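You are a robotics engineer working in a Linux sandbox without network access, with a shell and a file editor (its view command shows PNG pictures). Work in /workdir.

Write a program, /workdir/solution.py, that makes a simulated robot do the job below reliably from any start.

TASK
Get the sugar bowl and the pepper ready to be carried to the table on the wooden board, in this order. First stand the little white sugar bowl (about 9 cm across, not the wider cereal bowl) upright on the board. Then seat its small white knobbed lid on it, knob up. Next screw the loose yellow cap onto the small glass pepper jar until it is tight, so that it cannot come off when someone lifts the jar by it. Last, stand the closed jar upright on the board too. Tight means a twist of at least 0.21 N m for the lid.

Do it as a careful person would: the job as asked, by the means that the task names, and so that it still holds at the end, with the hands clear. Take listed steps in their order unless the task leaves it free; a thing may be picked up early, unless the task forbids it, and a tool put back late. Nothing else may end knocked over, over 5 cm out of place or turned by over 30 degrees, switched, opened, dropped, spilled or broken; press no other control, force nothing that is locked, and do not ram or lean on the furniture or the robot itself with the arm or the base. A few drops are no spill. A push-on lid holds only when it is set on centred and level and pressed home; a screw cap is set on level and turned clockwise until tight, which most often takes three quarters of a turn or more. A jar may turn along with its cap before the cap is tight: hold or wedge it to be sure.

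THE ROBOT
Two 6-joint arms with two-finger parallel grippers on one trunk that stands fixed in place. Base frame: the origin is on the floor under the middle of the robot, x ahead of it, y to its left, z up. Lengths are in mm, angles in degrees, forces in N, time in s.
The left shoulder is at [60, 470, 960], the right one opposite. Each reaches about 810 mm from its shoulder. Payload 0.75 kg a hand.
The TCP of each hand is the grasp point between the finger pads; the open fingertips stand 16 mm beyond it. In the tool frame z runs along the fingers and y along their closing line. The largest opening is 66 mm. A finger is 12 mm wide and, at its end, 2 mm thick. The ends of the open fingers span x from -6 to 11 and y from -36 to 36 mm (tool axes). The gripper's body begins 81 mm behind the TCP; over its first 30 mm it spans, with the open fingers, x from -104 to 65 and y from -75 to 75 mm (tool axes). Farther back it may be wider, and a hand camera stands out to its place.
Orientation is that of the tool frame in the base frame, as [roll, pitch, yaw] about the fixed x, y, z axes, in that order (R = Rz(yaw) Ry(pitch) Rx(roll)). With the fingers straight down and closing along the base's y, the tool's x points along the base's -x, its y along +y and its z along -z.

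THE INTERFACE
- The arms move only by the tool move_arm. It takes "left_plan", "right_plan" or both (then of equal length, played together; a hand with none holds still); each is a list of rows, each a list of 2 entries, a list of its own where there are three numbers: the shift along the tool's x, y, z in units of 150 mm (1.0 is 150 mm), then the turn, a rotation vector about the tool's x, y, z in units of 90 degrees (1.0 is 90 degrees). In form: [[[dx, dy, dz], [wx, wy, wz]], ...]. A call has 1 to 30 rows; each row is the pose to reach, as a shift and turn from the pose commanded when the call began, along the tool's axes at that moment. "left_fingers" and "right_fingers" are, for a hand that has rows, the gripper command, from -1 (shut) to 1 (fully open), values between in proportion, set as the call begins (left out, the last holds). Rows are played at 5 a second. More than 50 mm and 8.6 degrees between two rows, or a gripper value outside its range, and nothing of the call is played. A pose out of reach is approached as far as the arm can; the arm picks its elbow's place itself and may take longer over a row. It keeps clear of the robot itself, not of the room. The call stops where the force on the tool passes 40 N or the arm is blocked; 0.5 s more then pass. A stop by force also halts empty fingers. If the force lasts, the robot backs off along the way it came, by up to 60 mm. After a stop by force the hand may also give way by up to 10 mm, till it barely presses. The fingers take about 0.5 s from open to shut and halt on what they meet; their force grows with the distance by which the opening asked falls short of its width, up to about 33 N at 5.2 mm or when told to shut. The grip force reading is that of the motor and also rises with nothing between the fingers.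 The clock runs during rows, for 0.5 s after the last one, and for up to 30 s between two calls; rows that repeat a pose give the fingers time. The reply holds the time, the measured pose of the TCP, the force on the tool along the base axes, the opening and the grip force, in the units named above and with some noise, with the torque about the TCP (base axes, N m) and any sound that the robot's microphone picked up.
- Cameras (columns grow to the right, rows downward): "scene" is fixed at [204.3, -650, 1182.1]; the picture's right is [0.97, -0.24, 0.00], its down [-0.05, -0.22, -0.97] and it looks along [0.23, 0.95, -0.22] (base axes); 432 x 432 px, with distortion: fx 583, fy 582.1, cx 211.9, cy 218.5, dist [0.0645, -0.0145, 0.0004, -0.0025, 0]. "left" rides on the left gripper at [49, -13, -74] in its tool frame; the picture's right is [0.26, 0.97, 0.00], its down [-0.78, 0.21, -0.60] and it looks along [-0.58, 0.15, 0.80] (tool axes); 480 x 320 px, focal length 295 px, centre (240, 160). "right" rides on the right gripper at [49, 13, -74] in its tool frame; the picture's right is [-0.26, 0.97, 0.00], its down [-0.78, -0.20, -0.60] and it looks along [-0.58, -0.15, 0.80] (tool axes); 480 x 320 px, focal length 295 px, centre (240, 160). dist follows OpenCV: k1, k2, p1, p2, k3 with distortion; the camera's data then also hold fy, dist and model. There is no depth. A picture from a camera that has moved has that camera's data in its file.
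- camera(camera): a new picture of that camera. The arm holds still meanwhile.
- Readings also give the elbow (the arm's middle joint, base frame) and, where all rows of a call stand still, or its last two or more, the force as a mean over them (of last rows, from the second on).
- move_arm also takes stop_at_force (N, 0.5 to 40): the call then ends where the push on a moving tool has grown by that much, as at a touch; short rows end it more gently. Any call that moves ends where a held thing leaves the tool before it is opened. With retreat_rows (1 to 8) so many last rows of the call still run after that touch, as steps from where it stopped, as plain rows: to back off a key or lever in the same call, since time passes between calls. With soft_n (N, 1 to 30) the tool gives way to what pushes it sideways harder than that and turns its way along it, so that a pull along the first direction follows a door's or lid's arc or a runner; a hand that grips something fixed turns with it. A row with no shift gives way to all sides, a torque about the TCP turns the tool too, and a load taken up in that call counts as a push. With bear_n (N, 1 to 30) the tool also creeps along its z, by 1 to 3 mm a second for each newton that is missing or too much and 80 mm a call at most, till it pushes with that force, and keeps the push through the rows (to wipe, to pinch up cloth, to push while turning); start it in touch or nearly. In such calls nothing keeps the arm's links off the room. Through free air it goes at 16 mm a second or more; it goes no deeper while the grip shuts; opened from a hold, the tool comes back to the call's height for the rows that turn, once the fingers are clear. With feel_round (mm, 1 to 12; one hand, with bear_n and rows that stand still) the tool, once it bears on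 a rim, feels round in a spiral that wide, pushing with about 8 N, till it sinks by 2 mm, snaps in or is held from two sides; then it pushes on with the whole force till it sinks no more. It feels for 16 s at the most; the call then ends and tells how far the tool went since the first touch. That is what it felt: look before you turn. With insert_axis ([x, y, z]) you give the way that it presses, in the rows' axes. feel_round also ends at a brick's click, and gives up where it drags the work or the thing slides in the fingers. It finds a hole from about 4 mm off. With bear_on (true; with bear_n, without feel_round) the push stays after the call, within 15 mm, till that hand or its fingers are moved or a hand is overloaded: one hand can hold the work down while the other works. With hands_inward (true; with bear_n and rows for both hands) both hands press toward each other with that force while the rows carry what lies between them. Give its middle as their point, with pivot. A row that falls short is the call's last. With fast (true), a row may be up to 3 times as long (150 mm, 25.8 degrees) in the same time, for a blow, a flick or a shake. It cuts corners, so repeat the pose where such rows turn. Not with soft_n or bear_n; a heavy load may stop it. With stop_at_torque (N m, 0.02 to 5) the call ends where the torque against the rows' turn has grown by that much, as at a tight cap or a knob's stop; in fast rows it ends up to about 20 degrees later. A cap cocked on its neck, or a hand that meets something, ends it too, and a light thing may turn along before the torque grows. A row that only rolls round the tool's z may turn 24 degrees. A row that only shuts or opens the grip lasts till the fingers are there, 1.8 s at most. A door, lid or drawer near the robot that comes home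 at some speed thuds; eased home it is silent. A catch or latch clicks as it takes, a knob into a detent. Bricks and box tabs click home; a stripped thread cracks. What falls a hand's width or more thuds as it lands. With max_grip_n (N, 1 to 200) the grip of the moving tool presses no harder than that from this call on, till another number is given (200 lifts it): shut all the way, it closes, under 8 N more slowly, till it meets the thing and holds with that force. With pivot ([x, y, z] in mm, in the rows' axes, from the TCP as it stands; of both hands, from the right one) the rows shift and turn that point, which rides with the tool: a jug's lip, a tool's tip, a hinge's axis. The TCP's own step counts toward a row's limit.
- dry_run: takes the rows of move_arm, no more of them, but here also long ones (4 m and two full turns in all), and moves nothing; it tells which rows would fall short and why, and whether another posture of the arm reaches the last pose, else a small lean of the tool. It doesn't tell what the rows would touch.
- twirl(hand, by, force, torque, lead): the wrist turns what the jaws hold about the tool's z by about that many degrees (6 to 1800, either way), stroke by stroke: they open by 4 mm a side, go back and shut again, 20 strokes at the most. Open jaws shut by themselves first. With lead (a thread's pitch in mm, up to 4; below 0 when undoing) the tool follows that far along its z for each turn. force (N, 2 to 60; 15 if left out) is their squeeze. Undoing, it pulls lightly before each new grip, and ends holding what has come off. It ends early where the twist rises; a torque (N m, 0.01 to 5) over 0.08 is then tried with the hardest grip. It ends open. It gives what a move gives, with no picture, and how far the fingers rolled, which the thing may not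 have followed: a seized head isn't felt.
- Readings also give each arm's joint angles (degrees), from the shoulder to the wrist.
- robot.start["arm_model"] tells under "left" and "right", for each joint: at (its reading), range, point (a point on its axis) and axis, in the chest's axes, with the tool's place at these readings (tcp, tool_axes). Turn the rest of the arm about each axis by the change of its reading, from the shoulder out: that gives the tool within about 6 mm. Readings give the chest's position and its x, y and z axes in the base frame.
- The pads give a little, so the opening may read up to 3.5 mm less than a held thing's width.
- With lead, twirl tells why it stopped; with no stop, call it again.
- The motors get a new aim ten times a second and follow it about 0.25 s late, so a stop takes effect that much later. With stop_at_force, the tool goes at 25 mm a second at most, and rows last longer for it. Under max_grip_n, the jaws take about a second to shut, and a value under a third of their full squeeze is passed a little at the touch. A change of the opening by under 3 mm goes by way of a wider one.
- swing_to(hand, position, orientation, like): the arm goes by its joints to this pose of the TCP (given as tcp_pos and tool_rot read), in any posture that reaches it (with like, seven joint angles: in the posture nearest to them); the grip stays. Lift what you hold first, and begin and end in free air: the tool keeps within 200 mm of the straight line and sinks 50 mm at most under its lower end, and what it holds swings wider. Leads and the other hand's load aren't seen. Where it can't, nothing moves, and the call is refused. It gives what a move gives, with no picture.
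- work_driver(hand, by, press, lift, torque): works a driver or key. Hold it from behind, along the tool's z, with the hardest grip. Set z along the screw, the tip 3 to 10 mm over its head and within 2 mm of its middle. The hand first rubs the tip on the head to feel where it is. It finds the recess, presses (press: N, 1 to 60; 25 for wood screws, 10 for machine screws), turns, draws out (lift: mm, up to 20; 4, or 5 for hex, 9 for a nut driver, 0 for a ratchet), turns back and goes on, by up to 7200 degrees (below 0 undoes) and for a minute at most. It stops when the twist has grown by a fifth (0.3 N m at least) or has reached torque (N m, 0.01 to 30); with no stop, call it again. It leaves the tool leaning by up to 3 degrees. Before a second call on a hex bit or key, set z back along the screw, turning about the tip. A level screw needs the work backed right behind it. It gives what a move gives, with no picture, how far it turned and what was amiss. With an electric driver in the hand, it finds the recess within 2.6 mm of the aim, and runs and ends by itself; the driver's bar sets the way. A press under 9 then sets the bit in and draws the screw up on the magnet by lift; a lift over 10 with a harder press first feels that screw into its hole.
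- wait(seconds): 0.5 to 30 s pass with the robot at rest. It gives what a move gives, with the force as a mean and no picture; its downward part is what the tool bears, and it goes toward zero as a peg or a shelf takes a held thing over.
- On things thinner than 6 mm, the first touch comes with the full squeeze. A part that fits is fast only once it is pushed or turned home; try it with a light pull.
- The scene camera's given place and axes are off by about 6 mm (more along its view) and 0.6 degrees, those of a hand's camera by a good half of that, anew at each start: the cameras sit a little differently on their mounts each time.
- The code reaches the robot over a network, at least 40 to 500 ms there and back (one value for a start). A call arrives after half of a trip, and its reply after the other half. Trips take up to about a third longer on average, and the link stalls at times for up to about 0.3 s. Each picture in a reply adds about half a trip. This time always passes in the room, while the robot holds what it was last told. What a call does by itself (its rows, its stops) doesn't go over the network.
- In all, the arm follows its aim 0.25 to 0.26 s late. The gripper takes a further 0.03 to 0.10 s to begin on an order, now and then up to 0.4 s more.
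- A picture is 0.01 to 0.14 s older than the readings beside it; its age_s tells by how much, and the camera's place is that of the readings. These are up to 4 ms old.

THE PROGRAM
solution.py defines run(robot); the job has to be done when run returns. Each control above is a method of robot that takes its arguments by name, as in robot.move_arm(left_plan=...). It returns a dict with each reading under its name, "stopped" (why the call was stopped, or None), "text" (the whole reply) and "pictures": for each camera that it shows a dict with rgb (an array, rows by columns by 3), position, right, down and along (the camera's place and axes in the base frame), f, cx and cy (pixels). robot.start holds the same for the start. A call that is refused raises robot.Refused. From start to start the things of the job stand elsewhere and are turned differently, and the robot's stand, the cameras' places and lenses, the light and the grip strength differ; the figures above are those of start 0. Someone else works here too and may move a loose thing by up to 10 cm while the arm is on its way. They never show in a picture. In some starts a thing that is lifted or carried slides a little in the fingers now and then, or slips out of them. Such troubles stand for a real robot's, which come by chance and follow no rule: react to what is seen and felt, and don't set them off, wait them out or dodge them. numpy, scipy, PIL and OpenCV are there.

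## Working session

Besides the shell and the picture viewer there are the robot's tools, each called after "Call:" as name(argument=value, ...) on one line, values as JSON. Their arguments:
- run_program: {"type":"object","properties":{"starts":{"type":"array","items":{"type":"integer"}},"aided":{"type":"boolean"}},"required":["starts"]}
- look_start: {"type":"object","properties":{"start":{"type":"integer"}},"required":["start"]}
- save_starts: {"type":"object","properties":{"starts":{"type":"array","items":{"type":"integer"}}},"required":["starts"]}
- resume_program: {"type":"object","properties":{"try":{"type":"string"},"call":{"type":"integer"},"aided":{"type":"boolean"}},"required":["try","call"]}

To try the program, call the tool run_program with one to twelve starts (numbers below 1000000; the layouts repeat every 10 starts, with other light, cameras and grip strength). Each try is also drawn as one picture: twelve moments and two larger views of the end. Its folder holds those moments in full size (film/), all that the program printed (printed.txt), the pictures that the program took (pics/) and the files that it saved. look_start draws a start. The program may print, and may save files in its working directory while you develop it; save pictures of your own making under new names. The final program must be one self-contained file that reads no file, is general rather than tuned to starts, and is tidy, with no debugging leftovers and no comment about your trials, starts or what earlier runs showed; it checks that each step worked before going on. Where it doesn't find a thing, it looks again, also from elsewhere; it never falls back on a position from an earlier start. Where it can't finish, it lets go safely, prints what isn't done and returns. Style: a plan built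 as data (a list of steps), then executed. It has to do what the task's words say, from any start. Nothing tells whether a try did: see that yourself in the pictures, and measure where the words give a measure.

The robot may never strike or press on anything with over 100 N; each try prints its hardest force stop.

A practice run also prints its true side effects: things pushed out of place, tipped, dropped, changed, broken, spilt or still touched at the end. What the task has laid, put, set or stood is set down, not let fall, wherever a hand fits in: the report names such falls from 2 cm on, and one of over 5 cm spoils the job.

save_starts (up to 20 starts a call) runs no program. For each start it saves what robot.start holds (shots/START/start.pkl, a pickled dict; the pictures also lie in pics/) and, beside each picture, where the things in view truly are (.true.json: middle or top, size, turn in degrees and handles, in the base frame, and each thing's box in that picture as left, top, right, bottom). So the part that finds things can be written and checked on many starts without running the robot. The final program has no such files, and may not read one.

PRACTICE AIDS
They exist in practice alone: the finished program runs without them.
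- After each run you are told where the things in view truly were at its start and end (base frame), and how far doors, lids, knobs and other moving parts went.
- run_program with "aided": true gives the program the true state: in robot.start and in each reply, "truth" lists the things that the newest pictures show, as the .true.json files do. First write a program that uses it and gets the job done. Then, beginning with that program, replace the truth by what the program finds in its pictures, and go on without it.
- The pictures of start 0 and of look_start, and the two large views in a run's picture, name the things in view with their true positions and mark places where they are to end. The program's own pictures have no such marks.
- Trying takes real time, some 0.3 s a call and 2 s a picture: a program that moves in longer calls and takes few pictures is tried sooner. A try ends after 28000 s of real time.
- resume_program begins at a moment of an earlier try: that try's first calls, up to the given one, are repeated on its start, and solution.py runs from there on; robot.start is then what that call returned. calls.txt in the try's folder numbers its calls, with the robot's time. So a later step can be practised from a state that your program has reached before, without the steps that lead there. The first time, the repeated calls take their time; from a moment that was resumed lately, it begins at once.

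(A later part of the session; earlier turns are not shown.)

```bash
cd /workdir && cat parts/60_job.py parts/hook.py
```

```text
# ---------------------------------------------------------------- the job

LID_SEAT = 58           # the height of the lid's foot over the bowl's
CAP_SEAT = 85.5         # the height of the tight cap's foot over the jar's
THREAD_START = 89       # the same where the cap is just set on
TWIST = 0.35            # N m; well over what counts as tight, as the wrist's friction blurs the reading
STROKE = 120            # how far the wrist turns the cap before it takes a new grip
STROKE_OPENING = 54
TRIES = 5
HOLDING_GRIP = replace(JAR_GRIP, tilts=(85,))       # leaves room for the other hand over the jar
TURNING_GRIP = replace(CAP_GRIP, tilts=(0,))

# Where the cap is tried on the neck, from the jar's axis.
NECK_SEARCH = [np.zeros(3)] * 2 + [1.8 * direction(angle) for angle in (0, 180, 60, 240, 120, 300)]

# The poses from which each hand looks over the counter: heading and distance from its shoulder, height, tilt, roll.
SURVEY = {
    "right": [(30, 300, 270, -10, 0), (52, 390, 260, -10, 40), (58, 450, 210, -5, 60), (45, 480, 190, 0, 130),
              (50, 520, 170, 25, 0), (42, 470, 190, -5, -70), (40, 380, 170, -18, -20)],
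    "left": [(-25, 280, 290, -12, 0), (-48, 360, 280, -10, -58), (-60, 500, 170, 0, -75), (-58, 450, 210, -5, -28),
             (-57, 560, 170, 25, 0), (-52, 490, 180, 0, 78), (-50, 420, 180, -15, 30), (-20, 420, 220, -5, 60)],
}


class Job:
    """The steps of the job, and the checks that tell whether each is done."""

    def __init__(self, robot):
        self.robot = robot
        self.counter = Counter()
        self.poses = self.counter.poses
        self.left, self.right = Hand(robot, "left", self.counter), Hand(robot, "right", self.counter)
        self.calibrated = self.tightened = False
        self.shifts = cycle((0, 1, -1))

    # -------- finding the things

    def survey(self):
        """Look over the whole counter, each time from other places, and find everything anew."""
        counter, views, shift = self.counter, [], next(self.shifts)
        self.left.park()
        for hand in (self.right, self.left):
            for heading, distance, height, tilt, roll in SURVEY[hand.name]:
                tcp = at_height(hand.shoulder + distance * direction(heading + 6 * shift), counter.level + height)
                hand.swing(tcp, hand.facing(tcp, tilt, roll - 20 * shift))
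                views.append(hand.look())
            hand.park()
        if not self.calibrated:
            counter.level, miss = calibrate(counter.hands, views, counter.level)
            note('calibration', counter.level, miss); self.robot.calibrated(counter)
            self.calibrated = miss < 1
        top, counter.board = extent(views, "stone", counter.level), extent(views, "wood", counter.level + BOARD_THICKNESS)
        if not (self.calibrated and top.any() and counter.board.any()):
            raise Trouble("the counter or the board wasn't seen")
        counter.front = MAP_ORIGIN[0] + np.percentile(top.argmax(1)[top.any(1)], 30)
        note('front', counter.front, 'board', MAP[counter.board].mean(0), counter.board.sum())
        self.poses.clear()
        lid, cap = self.find(LID, views, LID_SEAT), self.find(CAP, views, CAP_SEAT)
        found = {CEREAL_BOWL: self.find(CEREAL_BOWL, views)}
        if lid.match > LID.least_match and lid.foot[2] > counter.surface(lid.foot) + LID_SEAT / 2:
            found[BOWL] = replace(fit(BOWL, views, Pose(lid.foot - LID_SEAT * UP, UP), [3, 3, 0, 0, 0]), match=lid.match)
            found[LID] = fit(LID, views, lid, [3, 3, 3, 5, 5], LID.height / 2)
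        else:
            found.update({BOWL: self.find(BOWL, views), LID: lid})
        if cap.match > CAP.least_match and cap.foot[2] > counter.surface(cap.foot) + CAP_SEAT / 2:
            found[CLOSED_JAR] = replace(cap, foot=cap.foot - CAP_SEAT * UP)
        else:
            found.update({JAR: self.find(JAR, views), CAP: cap})
        self.poses.update({shape: pose for shape, pose in found.items() if pose.match > shape.least_match})
        self.robot.gauge(counter)
        for s, p in found.items(): note('found', s.name, p.foot, round(p.match, 2)); self.robot.compare(s, p)

    def find(self, shape, views, seat=0):
        """The best match for a thing that stands on the counter or the board, or at the height `seat` over them."""
        counter = self.counter
        surfaces = ((counter.level, (MAP[..., 0] > counter.front) & ~counter.board),
                    (counter.level + BOARD_THICKNESS, counter.board))
        places = [place for height, (level, area) in product({0, seat}, surfaces)
                  for place in likely_places(shape, views, level + height, area)]
        poses = [fit(shape, views, Pose(place, UP), [5, 5, 0, 0, 0]) for place in places]
        note('  find', shape.name, [float(round(p.match, 2)) for p in poses])
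        return max(poses, key=lambda pose: pose.match)

    def need(self, *shapes):
        for shape in shapes:
            if shape not in self.poses:
                raise Trouble(f"the {shape.name} wasn't found")

    def refit(self, shape, views, spread, before=None):
        """Fit a thing anew where it should be."""
        before = before or self.poses[shape]
        pose = fit(shape, views, before, spread, shape.height / 2)
        note('refit', shape.name, len(views), 'shift', pose.foot - before.foot, 'axis', pose.axis * 57.3, 'match', round(pose.match, 2)); self.robot.compare(shape, pose)
        if pose.match < 0.85 * shape.least_match:
            raise Trouble(f"the {shape.name} isn't where it should be")
        return pose

    def inspect(self, hand, shape):
        """Look at a standing thing from close by."""
        views = hand.look_around(self.poses[shape].at(0.7 * shape.height))
        self.poses[shape] = self.refit(shape, views, [4, 4, 0, 0, 0])

    def inspect_lid(self):
        self.poses[LID] = self.refit(LID, self.left.look_around(self.poses[LID].foot), [3, 3, 3, 5, 5])

    def inspect_jar(self):
        """See that the closed jar stands, with its cap low and level."""
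        views = self.left.look_around(self.poses[CLOSED_JAR].at(CAP_SEAT))
        self.poses[CLOSED_JAR] = jar = self.refit(CLOSED_JAR, views, [4, 4, 0, 0, 0])
        cap = self.refit(CAP, views, [2, 2, 3, 4, 4], Pose(jar.at(CAP_SEAT), UP))
        self.tightened &= cap.foot[2] < jar.foot[2] + CAP_SEAT + 4 and lean(cap.axis) < 5

    # -------- moving the things

    def move(self, hand, shape, grip, goals):
        """Set a thing down on the first goal that suits the hand, which keeps hold of it."""
        way = hand.way(shape, grip, goals)
        if way is None and not hand.held:
            self.bring_near(hand, shape, grip)
            way = hand.way(shape, grip, goals)
        if way is None:
            raise Trouble(f"the {hand.name} hand has no way to move the {shape.name}")
        self.transfer(hand, shape, grip, *way)

    def transfer(self, hand, shape, grip, goal, pinch, swivel):
        note('transfer', hand.name, shape.name, self.poses[shape].foot, '->', goal, pinch, swivel)
        if not hand.held:
            hand.take(shape, grip, pinch)
        if goal is self.poses[shape].foot:
            return
        hand.lift(10, step=4)
        hand.check_load()
        hand.carry(goal, swivel)
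        hand.check_load()
        hand.set_down(goal)

    def bring_near(self, hand, shape, grip):
        """Move a thing, by either hand, to where `hand` can get at it with this grip."""
        foot, terrain = self.poses[shape].foot, self.counter.terrain(hand, shape)
        handy = 460 if hand is self.right else 620
        spots = self.counter.spots(shape, False, lambda places: span(places, foot) + 4 * np.maximum(span(places, hand.shoulder) - handy, 0))
        spots = list(islice((spot for spot in spots[:150] if span(spot, foot) > 20
                             and any(hand.pinches(grip, spot + grip.height * UP, terrain))), 10))
        for helper, other in ((self.right, self.left), (self.left, self.right)):
            way = helper.way(shape, GRIPS[shape], spots)
            if way:
                other.park()
                self.transfer(helper, shape, GRIPS[shape], *way)
                helper.let_go()
                self.inspect(helper, shape)
                helper.park()
                return
        raise Trouble(f"neither hand can get at the {shape.name}")

    def board_spots(self, shape, shift):
        wish = MAP[self.counter.board].mean(0) + shift
        return self.counter.spots(shape, True, lambda places: span(places, wish))

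    def work_spots(self, jar):
        """Places for the jar at which the left hand can hold it while the right one gets the cap and turns it."""
        foot = self.poses[jar].foot

        def cost(places):
            to_left, to_right = span(places, self.left.shoulder), span(places, self.right.shoulder)
            faults = [to_left - 715, to_right - 485, (self.counter.front + 75 - places[:, 0]) / 2]
            if CAP in self.poses:
                wrists = places + (self.left.shoulder[:2] - places) * 130 / to_left[:, None]
                faults += [85 - span(places, self.poses[CAP].foot), 180 - span(wrists, self.poses[CAP].foot)]
            return span(places, foot) + 4 * np.maximum(faults, 0).sum(0)
        good_enough = cost(foot[None, :2])[0] < 70 and not look_up(self.counter.board, foot)
        return [foot] * int(good_enough) + self.counter.spots(jar, False, cost)

    def cap_pinch(self, *ignored):
        terrain = self.counter.terrain(self.right, CAP, *ignored)
        return next(self.right.pinches(TURNING_GRIP, self.poses[CAP].at(TURNING_GRIP.height), terrain), None)

    def hold_jar(self, jar):
        """Have the left hand hold the jar upright and down on the counter, where the right one can work on it."""
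        left, before = self.left, self.poses[jar]
        self.move(left, jar, HOLDING_GRIP, self.work_spots(jar))
        if self.poses[jar] is not before:
            left.fingers(FULL_OPENING - 12)         # lets it settle upright
            left.hold_at(self.poses[jar])
            left.fingers(0)
        left.sink(4)
        note('regrip', left.width, left.load().foot - self.poses[jar].foot, left.force); self.robot.compare(jar, left.load())
        self.poses[jar] = Pose(at_height(left.load().foot, self.poses[jar].foot[2]), UP)
        self.robot.snapshot(self)

    def cap_offset(self):
        """How far the held cap is off the jar's neck; each hand's camera tells the part across its own view."""
        across, offsets = [], []
        for hand in (self.left, self.right):
            view = hand.look()
            cap = fit(CAP, [view], self.right.load(), [2, 2, 1, 3, 3], CAP.height / 2)
            jar = fit(JAR, [view], self.poses[JAR], [2.5, 2.5, 0, 0.7, 0.7], JAR_GRIP.height)
            across.append(np.cross(cap.foot - view.position, UP) / span(cap.foot, view.position))
            offsets.append(across[-1] @ (cap.foot - jar.at(JAR.height)))
            note('  view', hand.name, across[-1], offsets[-1], cap.match, jar.match)
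        return np.linalg.lstsq(np.array(across), offsets, rcond=0.3)[0]

    def set_cap_on(self):
        right, jar, pinch = self.right, self.poses[JAR], self.cap_pinch()
        if pinch is None:
            raise Trouble("the right hand can't get at the cap")
        self.tightened = False
        right.take(CAP, TURNING_GRIP, pinch)
        right.lift(10, step=4)
        right.check_load()
        right.carry(jar.at(JAR.height), 0)
        self.robot.snapshot(self)
        right.check_load()
        for shift in NECK_SEARCH:
            self.centre_cap(shift)
            right.sink(right.load().foot[2] - jar.foot[2] - THREAD_START + 2)
            note('on neck', right.load().foot - jar.foot, right.force); self.left.look(); self.robot.compare(CAP, right.load())
            if right.load().foot[2] < jar.foot[2] + THREAD_START + 5:
                self.poses[CLOSED_JAR] = Pose(at_height(right.load().foot, jar.foot[2]), UP)
                del self.poses[JAR], self.poses[CAP]
                self.left.held, right.held = CLOSED_JAR, None
                right.fingers(STROKE_OPENING)       # lets it settle level
                return
            right.lift(8, step=4)
        raise Trouble("the cap doesn't go onto the neck")

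    def centre_cap(self, shift):
        """Bring the held cap to just over the neck, as the cameras see it, and aside by `shift`."""
        right, jar = self.right, self.poses[JAR]
        for _ in range(3):
            right.go(*right.holding_at(jar.at(JAR.height + 4) + shift, 0), step=6, within=0.7)
            offset = self.cap_offset()
            jar.foot = at_height(right.load().foot - offset, jar.foot[2])
            note('over neck', shift, 'offset', offset); self.robot.compare(CAP, right.load()); self.robot.compare(JAR, jar)
            if span(offset, shift) < 1:
                break

    def over_cap(self):
        """The pose in which the right hand begins a stroke."""
        return self.right.pinch(TURNING_GRIP, self.poses[CLOSED_JAR].at(CAP_SEAT + 2 + TURNING_GRIP.height), 0, STROKE / 2, 0)

    def stroke(self):
        """Turn the cap as far as the wrist goes or the cap allows; gives the angle and the twist at its end."""
        right = self.right
        right.go(*self.over_cap(), step=6, within=1)
        right.fingers(0)
        note('grip', right.width); self.left.look(); self.robot.compare(CAP, Pose(self.poses[CLOSED_JAR].at(CAP_SEAT), UP))
        if not CAP_GRIP.widths[0] < right.width < CAP_GRIP.widths[1]:
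            raise Trouble("the cap isn't on the jar")
        right.sink(5)       # a light push makes the thread take
        first = right.joints[5]
        if right.roll(STROKE, stop_at_torque=TWIST)["stopped"]:
            note('  stopped at', right.joints[5] - first, right.twist)
            right.roll(5)
        angle, twist = right.joints[5] - first, -right.twist
        note('  turned', angle, 'twist', twist, right.pose()[0] - self.poses[CLOSED_JAR].foot); self.left.look(); self.robot.compare(CAP, Pose(self.poses[CLOSED_JAR].at(CAP_SEAT), UP)); self.robot.compare(JAR, self.poses[CLOSED_JAR])
        right.fingers(STROKE_OPENING)
        right.roll(-max(angle, 15))
        note('  back', right.twist)
        return angle, twist - right.twist       # the way back shows the wrist's own friction

    def tighten(self):
        """Turn the cap until it resists. A cocked one resists early, but settles when it is let go."""
        turned = resisted = 0
        for _ in range(10):
            angle, twist = self.stroke()
            turned, resisted = turned + angle, resisted + 1 if twist > TWIST else 0
            self.tightened = resisted >= (1 if turned > 200 else 2)
            if self.tightened:
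                break
        self.right.lift(30)
        self.right.fingers(FULL_OPENING)
        self.right.park()

    def clear_hands(self):
        """Put down what the hands hold and take them away, as far as that can be done."""
        for hand in (self.right, self.left):
            for action in (hand.put_back, hand.let_go, hand.rise, hand.park):
                try:
                    action()
                except (Trouble, self.robot.Refused) as trouble:
                    print(f"Trouble: {trouble}")

    # -------- the steps

    def stand_bowl(self):
        self.need(BOWL)
        self.move(self.left, BOWL, RIM_GRIP, self.board_spots(BOWL, [30, 65]))
        self.left.let_go()
        self.inspect(self.left, BOWL)

    def seat_lid(self):
        self.need(LID)
        self.move(self.left, LID, KNOB_GRIP, [self.poses[BOWL].at(LID_SEAT)])
        self.left.let_go()
        self.inspect_lid()

    def screw_cap(self):
        if CLOSED_JAR not in self.poses:
            self.need(JAR, CAP)
            if self.cap_pinch(JAR) is None:
                self.bring_near(self.right, CAP, TURNING_GRIP)
            self.hold_jar(JAR)
            self.set_cap_on()
        else:
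            self.hold_jar(CLOSED_JAR)
            tcp, tool = self.over_cap()
            self.right.travel(tcp + 40 * UP, tool)
            self.right.fingers(STROKE_OPENING)
        self.tighten()

    def stand_jar(self):
        self.move(self.left, CLOSED_JAR, HOLDING_GRIP if self.left.held else JAR_GRIP, self.board_spots(CLOSED_JAR, [-10, -90]))
        self.left.let_go()
        self.inspect_jar()

    # -------- the checks

    def on_board(self, shape):
        pose = self.poses.get(shape)
        return (pose is not None and abs(pose.foot[2] - self.counter.level - BOARD_THICKNESS) < 6
                and look_up(inset(self.counter.board), pose.foot) > shape.radius)

    def bowl_stands(self):
        return self.on_board(BOWL)

    def lid_is_seated(self):
        if BOWL not in self.poses or LID not in self.poses:
            return False
        seat, lid = self.poses[BOWL].at(LID_SEAT), self.poses[LID]
        return span(lid.foot, seat) < 7 and abs(lid.foot[2] - seat[2]) < 4.5 and lean(lid.axis) < 3.5

    def cap_is_tight(self):
        return self.tightened and CLOSED_JAR in self.poses

    def jar_stands(self):
        return self.on_board(CLOSED_JAR)


# Each step: what it is, how it is done, and how to tell that it is done.
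PLAN = [
    ("stand the sugar bowl on the board", Job.stand_bowl, Job.bowl_stands),
    ("seat the lid on the sugar bowl", Job.seat_lid, Job.lid_is_seated),
    ("screw the cap tight onto the pepper jar", Job.screw_cap, Job.cap_is_tight),
    ("stand the pepper jar on the board", Job.stand_jar, Job.jar_stands),
]


def run(robot):
    job = Job(robot)
    for _ in range(TRIES):
        try:
            job.survey()
            for name, do, is_done in PLAN:
                if not is_done(job):
                    robot.snapshot(job)
                    do(job)
                if not is_done(job):
                    raise Trouble(f"couldn't {name}")
            job.inspect_lid()
            job.clear_hands()
            if all(is_done(job) for _, _, is_done in PLAN):
                print("Done.")
                return
        except (Trouble, robot.Refused) as trouble:
            print(f"Trouble: {str(trouble)[:70]}")
            note('TROUBLE', trouble)
            job.clear_hands()
    print("Not done:", "; ".join(name for name, _, is_done in PLAN if not is_done(job)))




# ---- development hook
import pickle as _pickle, time as _time, traceback as _tb
LOG = []; SNAPS = {}; REAL = {}; T0 = _time.time()
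def note(*a):
    LOG.append(('note', str(a), None))
    with open('notes.txt', 'a') as f: print(*[round(float(x), 2) if isinstance(x, (float, np.floating)) else x for x in a], file=f)
np.set_printoptions(legacy='1.25', precision=1, suppress=True, linewidth=200)
class _Spy:
    def __init__(self, robot):
        self.r, self.start, self.Refused = robot, robot.start, robot.Refused
        self.n = 0; self.truth = {}; self.keep(robot.start)
        LOG.append(('start', {}, dict(robot.start)))
    def keep(self, o):
        for t in o.get('truth') or []:
            if 'centre' in t and not (t['name'] == 'lid' and t['size'][0] > 45): self.truth[t['name']] = t
    NAMES = {'sugar bowl': 'sugar bowl', "sugar bowl's lid": 'sugar bowl lid', 'pepper jar': 'spice jar', 'yellow cap': 'lid', 'cereal bowl': 'cereal bowl', 'closed pepper jar': 'spice jar'}
    offset = np.zeros(3)
    def calibrated(self, C):
        _pickle.dump((C.level, [a.errors for a in C.hands]), open('cal.pkl', 'wb'))
    def snapshot(self, job):
        P = lambda p: p and (p.foot, p.axis)
        C = job.counter
        SNAPS[self.n] = dict(level=C.level, front=C.front, board=np.packbits(C.board), poses={s.name: P(p) for s, p in C.poses.items()}, tightened=job.tightened, offset=self.offset,
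            hands=[dict(errors=h.errors, trail=h.trail, joints=h.joints, width=h.width, held=h.held and h.held.name, hold=P(h.hold), pinched=h.pinched) for h in C.hands])
        note('snapshot', self.n)
    def gauge(self, C):
        if self.truth and not self.offset.any() and all(s in C.poses for s in (BOWL, LID, JAR, CAP)):
            self.offset = np.median([C.poses[s].at(s.height / 2) - self.truth[self.NAMES[s.name]]['centre'] for s in (BOWL, LID, JAR, CAP)], 0)
            note('gauge', self.offset, 'level', C.level)
    def compare(self, s, p):
        t = self.truth.get(self.NAMES[s.name])
        if t: note('      truth', s.name, 'est-true', p.at(s.height / 2) - self.offset - t['centre'], 'tilt est/true', round(lean(p.axis), 1), t['tilt'], 'true', t['centre'], 'yaw', t['yaw'])
    def __getattr__(self, name):
        def f(**k):
            t0 = _time.time(); o = getattr(self.r, name)(**k); self.n += 1; self.keep(o); REAL[name] = REAL.get(name, 0) + _time.time() - t0
            LOG.append((name, k, dict(o)))
            extra = [l for l in o['text'].split('\n') if 'stops so far' not in l and not l.startswith(('t:', 'left_', 'right_', 'chest', 'taken', 'left joints', 'right joints'))]
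            if extra: note('  call', self.n, name, extra)
            return o
        return f
_run = run
def run(robot):
    try: _run(_Spy(robot))
    except Exception: print(_tb.format_exc()[-1500:])
    finally: note('real', {k: round(v) for k, v in REAL.items()}, 'total', _time.time() - T0, 'cpu', _time.process_time()); _pickle.dump(LOG, open('log.pkl', 'wb')); _pickle.dump(SNAPS, open('snaps.pkl', 'wb'))
```

```bash
cd /workdir && ls runs/019_start42 runs/019_start42/film runs/017_start20; cat dev/n.sh dev/tr.py dev/st.py; sh dev/n.sh 019_start42 170 | tail -75
```

```text
runs/017_start20:
cal.pkl
calls.txt
film
film.png
log.pkl
notes.txt
pics
printed.txt
snaps.pkl
solution.py

runs/019_start42:
cal.pkl
calls.txt
film
film.png
log.pkl
notes.txt
pics
printed.txt
snaps.pkl
solution.py

runs/019_start42/film:
00_0s.png
01_25s.png
02_51s.png
03_115s.png
04_148s.png
05_184s.png
06_231s.png
07_289s.png
08_360s.png
09_478s.png
10_606s.png
11_727s.png
# compact notes
sed -e 's/np.float64(\([^)]*\))/\1/g' -e 's/  */ /g' -e 's/\[ /[/g' /workdir/runs/$1/notes.txt | awk '/^ truth /{sub(/^ truth .* est-true/,"E"); sub(/tilt est\/true/,"tilt"); printf " | %s", $0; next}{printf "\n%s",$0}' | cut -c1-${2:-230}
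import sys; sys.path.insert(0,'/workdir/dev')
from off import *
def tr(run,lo,hi,hands='LR',names=('spice jar','lid')):
    L,arms,V,z=ready(run); n=-1
    for name,k,o in L:
        if o is None: continue
        n+=1
        if lo<=n<=hi:
            s=f"{n} {name[:6]} t{o.get('t',0):.1f} "+''.join(x[0].upper()+str(len(k[x+'_plan'])) for x in('left','right') if x+'_plan' in k)+''.join(f" f{k[x+'_fingers']:.2f}" for x in('left','right') if x+'_fingers' in k)
            if 'left_tcp_pos' in o:
                for a in arms:
                    a.read(o); p,R=a.pose()
                    if a.name[0].upper() in hands: s+=f" | {np.round(p,1)} {lean(-R[:,2]):.1f} w{a.width} g{o[a.name+'_grip_force']} F{a.force}"
                s+=' '+str(o.get('stopped') or '')[:60]+' '.join(l for l in o['text'].split('\n') if 'sound' in l or 'heard' in l)
            for t in o.get('truth') or []:
                if name=='camera' and t['name'] in names and (t['name']!='lid' or t['size'][0]<45): s+=f" {t['name'][-4:]}{t['centre']} {t['tilt']}"
            print(s)
if __name__=='__main__': tr(sys.argv[1],int(sys.argv[2]),int(sys.argv[3]),sys.argv[4],sys.argv[5].split(','))
import sys,re,glob
for d in sorted(sum([glob.glob(f'/workdir/runs/{a}*') for a in sys.argv[1:]],[])):
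    T=open(d+'/notes.txt').read(); f=lambda p:re.findall(p,T,re.M)
    c=lambda s:re.sub(r'\s+',' ',s).replace('[ ','[')
    print(d.split('/')[-1],'cal',f(r'^calibration \S+ (\S+)'),'necks',len(f('^on neck')),len(f('^over neck')),'turns',' '.join('%.0f:%s'%(float(a),b) for a,b in f(r'turned (\S+) twist (\S+)')),'| fr',max(f(r'^  back (\S+)') or ['-']),'real',f(r'total (\d+)'))
    print('   confirm',' '.join(f(r'confirm (\S+)')),'band',' '.join(f(r'band (\S+)')),'down z',' '.join(x.split()[2] for x in f(r'down \[(.*?)\]')))
    print('   refit',' '.join('%s:%s'%(a[-3:],b) for a,b in f(r'^refit (.*?) \d shift.* match (\S+)')),'| lid/cap',' '.join(c('%s z%s lean%.1f'%(a[-3:],b.split()[2],(float(e.split()[0])**2+float(e.split()[1])**2)**.5)) for a,b,e in f(r'^refit (.*?lid|.*?cap) \d shift \[(.*?)\] axis \[(.*?)\]')))
    for l in f(r'^(?:TROUBLE.*|  call.*)'):
        if 'twist has grown' not in l and 'torque' not in l: print('   ',c(l)[:170])
over neck [0. 0. 0.] offset [0.8 0.2 0. ] | E [-1.8 -1.5 0.4] tilt 0.1 2 true [388.0, -121.0, 962.0] yaw 47.0 | E [-1.6 -0.7 0. ] tilt 0.0 0 true [387.0, -122.0, 900.0] y
on neck [1.3 0.6 99.3] [-11.3 -10.7 8.7] | E [-1.2 -1. 0.3] tilt 0.6 2 true [388.0, -121.0, 958.0] yaw 47.0
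 view left [-0.8 -0.6 0. ] 0.73 0.39 0.38
 view right [0.5 -0.9 0. ] -0.16 0.41 0.27
over neck [0. 0. 0.] offset [-0.7 -0.2 0. ] | E [-1.9 -1.2 -0. ] tilt 0.1 2 true [387.0, -122.0, 963.0] yaw 47.0 | E [-1.1 -1. 0. ] tilt 0.0 0 true [387.0, -122.0, 900.0]
on neck [-0.8 0.2 88.8] [-11. -11.2 -1.7] | E [-1.7 -1.6 -0.2] tilt 1.8 1 true [387.0, -121.0, 948.0] yaw 47.0
grip 37.8 | E [-1.9 -1.8 -3.5] tilt 0.0 1 true [387.0, -121.0, 948.0] yaw 47.0
 turned 119.81 twist 0.12 [2.8 0.3 108. ] | E [-2.9 -0.8 -1.5] tilt 0.0 0 true [388.0, -122.0, 946.0] yaw -73.0 | E [-2.9 -0.8 0. ] tilt 0.0 0 true [388.0, -122.0, 900.0]
 back 0.07
grip 37.1 | E [-1.9 -0.8 -2.5] tilt 0.0 0 true [387.0, -122.0, 947.0] yaw -74.0
 turned 119.52 twist 0.07 [1.5 0.2 108.4] | E [-1.9 -0.8 -0.5] tilt 0.0 1 true [387.0, -122.0, 945.0] yaw 167.0 | E [-1.9 -0.8 0. ] tilt 0.0 0 true [387.0, -122.0, 900.0]
 back 0.05
grip 37.8 | E [-0.9 0.2 -0.5] tilt 0.0 1 true [386.0, -123.0, 945.0] yaw 166.0
 call 172 move_arm ['stopped in row 10 (right hand): the torque grew by the amount asked; the commanded pose is now the measured one']
 stopped at 52.7 0.31
 turned 53.43 twist 0.6 [-3. 2.9 108.1] | E [2.1 -3.8 -0.5] tilt 0.0 1 true [383.0, -119.0, 945.0] yaw 113.0 | E [2.1 -3.8 0. ] tilt 0.0 0 true [383.0, -119.0, 900.0] yaw
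 back 0.01
snapshot 180
transfer left closed pepper jar [385.8 -125.7 849. ] -> [425. 150. 871.] [85, 0, 0] 0
 carry cost [91, 65, 48, 41, 35, 28, 35, 41, 48, 55, 61] 39
 over [-0.4 0.4 5.5] [0.5 0.4 -13.1]
 down [-0.6 0.4 2.3] [-6. 3.5 7.2]
refit closed pepper jar 3 shift [9.2 -7.1 0. ] axis [0. 0. 57.3] match 0.19 | E [-6.2 9.3 29.8] tilt 0.0 90 true [439.0, 137.0, 894.0] yaw 48.0
TROUBLE the closed pepper jar isn't where it should be
front 300.0 board [431.1 238.4] 84619
 find sugar bowl's lid [0.46, 0.24, 0.25, 0.25, 0.22, 0.2, 0.51, 0.13]
 find yellow cap [0.18, 0.12, 0.32, 0.31, 0.23, 0.16, 0.14, 0.18]
 find cereal bowl [0.49, 0.49, 0.21, 0.17]
 find sugar bowl [0.27, 0.22, 0.39, 0.39]
 find pepper jar [0.21, 0.15, 0.18, 0.2]
found cereal bowl [644.2 86.5 849. ] 0.49 | E [3.4 -0.6 0. ] tilt 0.0 0 true [640.0, 90.0, 884.0] yaw -90.0
found sugar bowl [471.2 316.3 871. ] 0.39 | E [2.5 1.2 0.5] tilt 0.0 0 true [468.0, 318.0, 904.0] yaw -58.0
found sugar bowl's lid [472.6 315.5 929. ] 0.51 | E [2.9 0.4 0. ] tilt 0.0 0 true [469.0, 318.0, 948.0] yaw -143.0
found pepper jar [614. 458.1 849. ] 0.21 | E [174.3 324. 6. ] tilt 0.0 90 true [439.0, 137.0, 894.0] yaw 48.0
found yellow cap [414.1 166.5 871. ] 0.32 | E [7.4 2.4 -13. ] tilt 0.0 90 true [406.0, 167.0, 894.0] yaw 48.0
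snapshot 239
TROUBLE the sugar bowl's lid wasn't found
front 297.0 board [427. 233.3] 80790
 find sugar bowl's lid [0.28, 0.42, 0.25, 0.23, 0.33, 0.18, 0.65, 0.21]
 find yellow cap [0.21, 0.29, 0.31, 0.31, 0.17, 0.25, 0.18, 0.21]
 find cereal bowl [0.49, 0.49, 0.27, 0.25]
 find pepper jar [0.23, 0.21, 0.19, 0.18]
found cereal bowl [643.3 86.9 849. ] 0.49 | E [2.6 -0.2 0. ] tilt 0.0 0 true [640.0, 90.0, 884.0] yaw -90.0
found sugar bowl [472.4 313.9 871. ] 0.65 | E [3.6 -1.2 0.5] tilt 0.0 0 true [468.0, 318.0, 904.0] yaw -58.0
found sugar bowl's lid [471.6 315.8 930.8] 0.73 | E [1.7 1.4 1.8] tilt 2.4 0 true [469.0, 318.0, 948.0] yaw -143.0
found pepper jar [592.5 263.2 849. ] 0.23 | E [152.8 129.1 6. ] tilt 0.0 90 true [439.0, 137.0, 894.0] yaw 48.0
found yellow cap [415.5 164.6 871. ] 0.31 | E [8.8 0.5 -13. ] tilt 0.0 90 true [406.0, 167.0, 894.0] yaw 48.0
snapshot 271
TROUBLE the pepper jar wasn't found
front 299.0 board [432. 241.4] 85778
 find sugar bowl's lid [0.4, 0.26, 0.21, 0.2, 0.15, 0.18, 0.67, 0.24]
 find yellow cap [0.23, 0.29, 0.29, 0.32, 0.18, 0.19, 0.29, 0.31]
 find cereal bowl [0.48, 0.48, 0.25, 0.24]
 find pepper jar [0.16, 0.18, 0.2, 0.19]
found cereal bowl [642.9 86.8 849. ] 0.48 | E [2.2 -0.3 0. ] tilt 0.0 0 true [640.0, 90.0, 884.0] yaw -90.0
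found sugar bowl [471.2 316. 871. ] 0.67 | E [2.5 0.9 0.5] tilt 0.0 0 true [468.0, 318.0, 904.0] yaw -58.0
found sugar bowl's lid [471.4 315.9 931.7] 0.7 | E [2. 1.1 2.7] tilt 1.4 0 true [469.0, 318.0, 948.0] yaw -143.0
found pepper jar [542.7 277.7 871. ] 0.2 | E [102.9 143.6 28. ] tilt 0.0 90 true [439.0, 137.0, 894.0] yaw 48.0
found yellow cap [417.2 163.8 871. ] 0.32 | E [10.4 -0.3 -13. ] tilt 0.0 90 true [406.0, 167.0, 894.0] yaw 48.0
snapshot 303
TROUBLE the pepper jar wasn't found
front 301.0 board [431.2 238.3] 84683
 find sugar bowl's lid [0.43, 0.42, 0.25, 0.25, 0.22, 0.2, 0.53, 0.54]
 find yellow cap [0.1, 0.21, 0.26, 0.24, 0.26, 0.2, 0.2, 0.2]
 find cereal bowl [0.48, 0.54, 0.19, 0.23]
 find sugar bowl [0.25, 0.22, 0.42, 0.41]
 find pepper jar [0.19, 0.23, 0.22, 0.19]
found cereal bowl [644.5 86.6 849. ] 0.54 | E [3.7 -0.5 0. ] tilt 0.0 0 true [640.0, 90.0, 884.0] yaw -90.0
found sugar bowl [471.4 316.1 871. ] 0.42 | E [2.7 1. 0.5] tilt 0.0 0 true [468.0, 318.0, 904.0] yaw -58.0
found sugar bowl's lid [472.4 315.3 929. ] 0.54 | E [2.7 0.2 0. ] tilt 0.0 0 true [469.0, 318.0, 948.0] yaw -143.0
found pepper jar [643.8 -124.8 849. ] 0.23 | E [204. -258.9 6. ] tilt 0.0 90 true [439.0, 137.0, 894.0] yaw 48.0
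found yellow cap [413.7 165. 871. ] 0.26 | E [6.9 0.9 -13. ] tilt 0.0 90 true [406.0, 167.0, 894.0] yaw 48.0
snapshot 335
TROUBLE the sugar bowl's lid wasn't found
real {'move_arm': 1023, 'camera': 128, 'swing_to': 7} total 1326.78 cpu 121.35
```

```bash
cd /workdir && python3 dev/tr.py 019_start42 150 206 L "spice jar,lid" | cut -c1-200; cat dev/off.py; ls runs/019_start42/pics | head -100 | tr '\n' ' '
```

```text
150 move_a t302.5 R5 f-1.00 | [ 385.1 -122.3  915.2] 85.4 w40.6 g33.4 F[-0.8 -0.3  5.4] 
151 camera t0.0   jar[387.0, -122.0, 900.0] 1 lid[387.0, -121.0, 948.0] 1
152 move_a t304.4 R4 | [ 385.3 -122.1  915.1] 85.4 w40.6 g32.8 F[-0.9  1.3  5.2] 
153 move_a t308.9 R19 | [ 386.1 -121.8  915.1] 85.4 w40.6 g32.7 F[-0.3  1.4  4.8] 
154 camera t0.0   jar[388.0, -122.0, 900.0] 0 lid[388.0, -122.0, 946.0] 0
155 move_a t311.0 R5 f0.64 | [ 385.9 -121.9  915.1] 85.4 w41.0 g32.6 F[-0.5  0.9  5.1] 
156 move_a t315.6 R19 | [ 385.9 -121.9  915.1] 85.4 w41.0 g32.8 F[ 0.  -0.1  3.6] 
157 move_a t316.9 R3 | [ 385.9 -122.   915.1] 85.4 w41.0 g32.3 F[0.  0.3 4.1] 
158 move_a t318.1 R2 | [ 386.  -122.   915.1] 85.4 w41.0 g32.4 F[-0.6  0.7  4.8] 
159 move_a t319.3 R2 | [ 385.9 -122.   915.1] 85.4 w41.0 g32.8 F[-0.2  0.   4.3] 
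160 move_a t321.3 R5 f-1.00 | [ 384.8 -122.4  915.5] 85.4 w41.0 g32.4 F[-0.4  1.2  4.6] 
161 camera t0.0   jar[387.0, -122.0, 900.0] 0 lid[387.0, -122.0, 947.0] 0
162 move_a t323.2 R4 | [ 385.1 -122.3  915.3] 85.4 w41.0 g32.4 F[-1.1  0.9  5.4] 
163 move_a t327.7 R19 | [ 385.6 -122.   914.9] 85.3 w41.0 g32.6 F[-0.6  1.1  4.9] 
164 camera t0.0   jar[387.0, -122.0, 900.0] 0 lid[387.0, -122.0, 945.0] 1
165 move_a t330.1 R5 f0.64 | [ 385.7 -122.   914.9] 85.3 w41.0 g32.7 F[-1.   0.9  4.9] 
166 move_a t334.6 R19 | [ 385.7 -122.1  914.9] 85.3 w41.0 g31.9 F[-1.5  0.3  5.3] 
167 move_a t335.9 R2 | [ 385.7 -122.1  914.9] 85.4 w41.0 g32.1 F[0.4 0.4 5.2] 
168 move_a t337.1 R2 | [ 385.7 -122.1  914.9] 85.4 w41.0 g32.5 F[-0.3 -0.6  3.6] 
169 move_a t339.1 R5 f-1.00 | [ 384.3 -122.9  915.1] 85.4 w41.0 g32.6 F[0.  1.2 4.5] 
170 camera t0.0   jar[386.0, -123.0, 900.0] 0 lid[386.0, -123.0, 945.0] 1
171 move_a t341.1 R4 | [ 384.4 -122.8  914.9] 85.4 w41.0 g32.4 F[-0.4 -0.8  4.7] 
172 move_a t344.5 R19 | [ 383.7 -123.4  914.9] 85.4 w39.6 g28.7 F[ 0.5 -2.5 -1.4] stopped in row 10 (right hand): the torque grew by the amoun
173 move_a t345.6 R2 | [ 383.6 -123.4  914.9] 85.3 w39.5 g28.1 F[ 0.7 -1.1 -1.4] 
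174 camera t0.0   jar[383.0, -119.0, 900.0] 0 lid[383.0, -119.0, 945.0] 1
175 move_a t348.0 R5 f0.64 | [ 383.2 -123.3  915.4] 85.4 w39.5 g28.0 F[-0.3 -0.6 -0.5] 
176 move_a t350.6 R9 | [ 383.2 -123.2  915.4] 85.4 w39.5 g27.5 F[-0.3 -0.3 -0.8] 
177 move_a t352.0 R3 | [ 383.2 -123.2  915.4] 85.4 w39.4 g28.2 F[-0.3 -1.2 -0.8] 
178 move_a t354.0 R5 f1.00 | [ 383.3 -123.2  915.4] 85.4 w39.4 g28.0 F[ 0.1  0.1 -1. ] 
179 move_a t355.3 R3 | [ 383.3 -123.2  915.4] 85.3 w39.4 g28.1 F[-0.5 -0.6 -0.3] 
180 move_a t359.9 R19 | [ 383.4 -123.1  915.3] 85.3 w39.4 g28.3 F[ 0.  -0.2  0.5] 
181 move_a t361.8 L5 | [ 382.9 -122.2  923.8] 85.4 w39.4 g28.4 F[  7.1 -12.2 -12.6] 
182 move_a t363.1 L2 | [ 381.9 -122.5  921.2] 84.6 w39.4 g28.1 F[-5.9 12.2 -1. ] 
183 move_a t369.6 L29 | [391.8 -52.1 922.6] 84.6 w39.4 g28.0 F[  9.3 -14.7 -12. ] 
184 move_a t376.2 L29 | [407.1  47.7 943.8] 85.0 w37.3 g33.1 F[  8.3 -11.8 -10.8] 
185 move_a t382.7 L29 | [417.5 130.5 949.3] 86.2 w37.4 g33.1 F[ 9.  -9.5 -6.9] 
186 move_a t385.5 L10 | [420.7 152.5 948.6] 85.9 w37.4 g32.7 F[ 6.9 -7.6 -9.6] 
187 move_a t386.8 L3 | [421.2 153.  948.5] 85.9 w37.4 g32.9 F[-8.   6.6 12.1] 
188 move_a t388.2 L3 | [421.6 152.6 948.4] 85.9 w37.4 g32.7 F[-12.1   7.5  12.2] 
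189 move_a t389.7 L3 | [422.1 152.1 948.2] 85.9 w37.4 g33.1 F[-10.1  10.5  18.6] 
190 move_a t391.1 L3 | [421.9 154.4 934.4] 83.5 w37.6 g32.9 F[-0.9 -0.8  7.6] 
191 move_a t392.6 L4 | [421.1 154.9 933.8] 83.5 w37.2 g32.8 F[ 7.1 -6.  -6. ] 
192 move_a t394.3 L5 | [420.2 153.5 935. ] 83.7 w37.2 g32.7 F[  1.9  -0.7 -10.9] 
193 move_a t395.9 L4 | [420.7 152.9 942.8] 85.0 w37.2 g32.4 F[  0.5   0.4 -13.1] 
194 move_a t397.7 L5 | [420.6 152.8 939.6] 84.8 w37.2 g32.9 F[-6.   3.5  7.2] 
195 move_a t400.5 L5 f1.00 | [420.5 152.9 939.1] 84.6 w65.8 g0.1 F[ 0.9  0.6 -3.6] 
196 move_a t402.9 L8 | [376.2 192.3 949. ] 85.0 w65.8 g0.1 F[  8.   -6.7 -10.3] 
197 move_a t405.4 L9 | [ 372.2  194.4 1128.9] 85.7 w65.8 g0.1 F[  2.3  -1.8 -10.2] 
198 swing_ t408.8  | [ 382.9  133.7 1080.2] 0.6 w65.8 g0.1 F[-15.   15.9 -12.4] 
199 move_a t410.3 L4 | [ 382.8  131.3 1012.6] 1.6 w65.8 g0.0 F[ 17.1 -16.1   4.5] 
200 camera t0.0   jar[439.0, 137.0, 894.0] 90 lid[406.0, 167.0, 894.0] 90
201 move_a t411.9 L2 | [ 383.   131.4 1022.6] 1.5 w65.8 g0.0 F[-11.9  11.3  -7.6] 
202 move_a t416.9 L21 | [ 413.3  193.6 1025.7] 0.2 w65.8 g0.1 F[ 8.3 -7.8 -1.9] 
203 camera t0.0   jar[439.0, 137.0, 894.0] 90 lid[406.0, 167.0, 894.0] 90
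204 move_a t420.5 L12 | [ 384.8  172.3 1024.3] 0.1 w65.8 g0.0 F[ 16.2 -13.    5. ] 
205 camera t0.0   jar[439.0, 137.0, 894.0] 90 lid[406.0, 167.0, 894.0] 90
206 move_a t424.8 L15 | [ 278.6  401.  1098.4] 0.4 w65.8 g0.0 F[11.8 -4.5  4.8] 
"""load the parts offline"""
import pickle, numpy as np, glob, os
np.set_printoptions(precision=2,suppress=True,linewidth=180)
_src=''.join(open(f).read() for f in sorted(glob.glob('/workdir/parts/[0-9]*.py')))
exec(compile(_src,'parts','exec'))
class Stub:
    def __init__(s,start): s.start=start
def load(run):
    L=pickle.load(open(f'/workdir/runs/{run}/log.pkl','rb'))
    start=L[0][2]; arms={h:Arm(Stub(start),h) for h in('left','right')}; V=[]; truth={}; n=-1
    for name,k,o in L:
        if o is None: continue
        n+=1
        for t in o.get('truth') or []:
            if 'centre' in t and not (t['name']=='lid' and t['size'][0]>45): truth[t['name']]=t
        if 'left_tcp_pos' in o:
            for a in arms.values(): a.read(o)
        if name=='camera' and k['camera']!='scene':
            v=View(arms[k['camera']],o['pictures'][k['camera']]); v.truth=dict(truth); v.call=n; v.width=v.arm.width; V.append(v)
    return L,list(arms.values()),V
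def sheet(ims,name='/workdir/dev/a.png',cols=3):
    ims=list(ims)
    while len(ims)%cols: ims.append(ims[0]*0)
    cv2.imwrite(name,np.vstack([np.hstack(ims[i:i+cols]) for i in range(0,len(ims),cols)])[...,::-1])
def ready(run):
    L,arms,V=load(run); z,E=pickle.load(open(f'/workdir/dev/cal_{run}.pkl','rb'))
    for a,e in zip(arms,E): a.errors=e
    for v in V: v.place(v.arm.errors)
    return L,arms,V,z
def ready(run):
    L,arms,V=load(run); f=f'/workdir/runs/{run}/cal.pkl'
    z,E=pickle.load(open(f if os.path.exists(f) else f'/workdir/dev/cal_{run}.pkl','rb'))
    for a,e in zip(arms,E): a.errors=e
    for v in V: v.place(v.arm.errors)
    return L,arms,V,z
def trace(run,lo,hi,hand=0):
    L,arms,V,z=ready(run); a=arms[hand]; n=-1
    for name,k,o in L:
        if o is None: continue
        n+=1
        if lo<=n<=hi and 'left_tcp_pos' in o:
            a.read(o); p,R=a.pose()
            print(n,name,len(k.get(a.name+'_plan',[])),np.round(p,1),'tilt',round(lean(-R[:,2]),1),'w',a.width,'g',o[a.name+'_grip_force'],'F',a.force,'T',o[a.name+'_ft_torque'],o['stopped'] or '')
def draw(v,shape,pose,col=(255,0,0),im=None,k=2):
    if im is None: im=cv2.resize((255*(v.rgb/255.)**.7).astype(np.uint8),None,fx=k,fy=k,interpolation=cv2.INTER_CUBIC)
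    A=pose.axes(); p,_=shape.outline((v.position-pose.foot)@A)
    for u in v.project(pose.foot+p@A.T):
        if np.abs(u).max()<2000: cv2.circle(im,tuple(np.round((u+.5)*k-.5).astype(int)),1,col,-1)
    return im
def commands(run,hand=0):
    """true commanded joints after each call, rebuilt from the rows"""
    L=pickle.load(open(f'/workdir/runs/{run}/log.pkl','rb')); a=Arm(Stub(L[0][2]),('left','right')[hand])
    p,R=a.forward(a.joints)[:2]; n=-1; out=[]; q=a.joints.copy()
    for name,k,o in L:
        if o is None: continue
        n+=1
        if 'left_tcp_pos' not in o or n==0: continue
        q0=a.joints.copy(); a.read(o); rows=k.get(a.name+'_plan')
        if rows: p,R=p+R@np.array(rows[-1][0])*150,R@turn(np.array(rows[-1][1])*90)
        if name in('swing_to','twirl') and k['hand']==a.name: return out
        if o['stopped'] and rows: p,R=a.forward(a.joints)[:2]
        c=a.inverse(p,R,a.joints)[0]
        if rows: out.append((n,len(rows),a.joints.copy(),a.joints-q0,c-a.joints,c-q,o['t'],a.force.copy(),np.array(o[a.name+'_ft_torque'])))
        q=c
    return out
def torques(a,q,f,T):
    J=a.forward(q)[2]; return J[:3].T@f/1000*57.2958+J[3:].T@T
def jtrace(run,lo,hi,hand=0):
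    L,arms,V=load(run); a=arms[hand]
    for n,k,q,dq,tr,dc,t,f,T in commands(run,hand):
        J=a.forward(q)[2]; tf=-J[:3].T@f/1000*57.2958; tau=tf-J[3:].T@T; tau[[1,2,4]]-=tf[4]
        if lo<=n<=hi: print(n,k,'q',q[[1,2]].round(),'dcmd',dc[[1,2,4]],'dq',dq[[1,2,4]],'trail',tr[[1,2,4]],'tau',tau[[1,2,4]].round(1))
000_left.json 000_left.png 000_right.json 000_right.png 000_scene.json 000_scene.png 004_right.json 004_right.png 006_right.json 006_right.png 009_right.json 009_right.png 011_right.json 011_right.png 015_right.json 015_right.png 017_right.json 017_right.png 020_right.json 020_right.png 024_left.json 024_left.png 026_left.json 026_left.png 029_left.json 029_left.png 031_left.json 031_left.png 034_left.json 034_left.png 036_left.json 036_left.png 039_left.json 039_left.png 041_left.json 041_left.png 048_left.json 048_left.png 052_left.json 052_left.png 063_left.json 063_left.png 069_left.json 069_left.png 084_left.json 084_left.png 086_left.json 086_left.png 089_left.json 089_left.png 093_left.json 093_left.png 097_left.json 097_left.png 101_left.json 101_left.png 107_left.json 107_left.png 117_left.json 117_left.png 120_left.json 120_left.png 122_left.json 122_left.png 129_left.json 129_left.png 132_left.json 132_left.png 140_right.json 140_right.png 143_right.json 143_right.png 149_right.json 149_right.png 152_right.json 152_right.png 158_left.json 158_left.png 159_right.json 159_right.png 161_left.json 161_left.png 168_left.json 168_left.png 169_right.json 169_right.png 172_left.json 172_left.png 180_left.json 180_left.png 184_left.json 184_left.png 192_left.json 192_left.png 195_left.json 195_left.png 202_left.json 202_left.png 206_left.json 206_left.png 
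```

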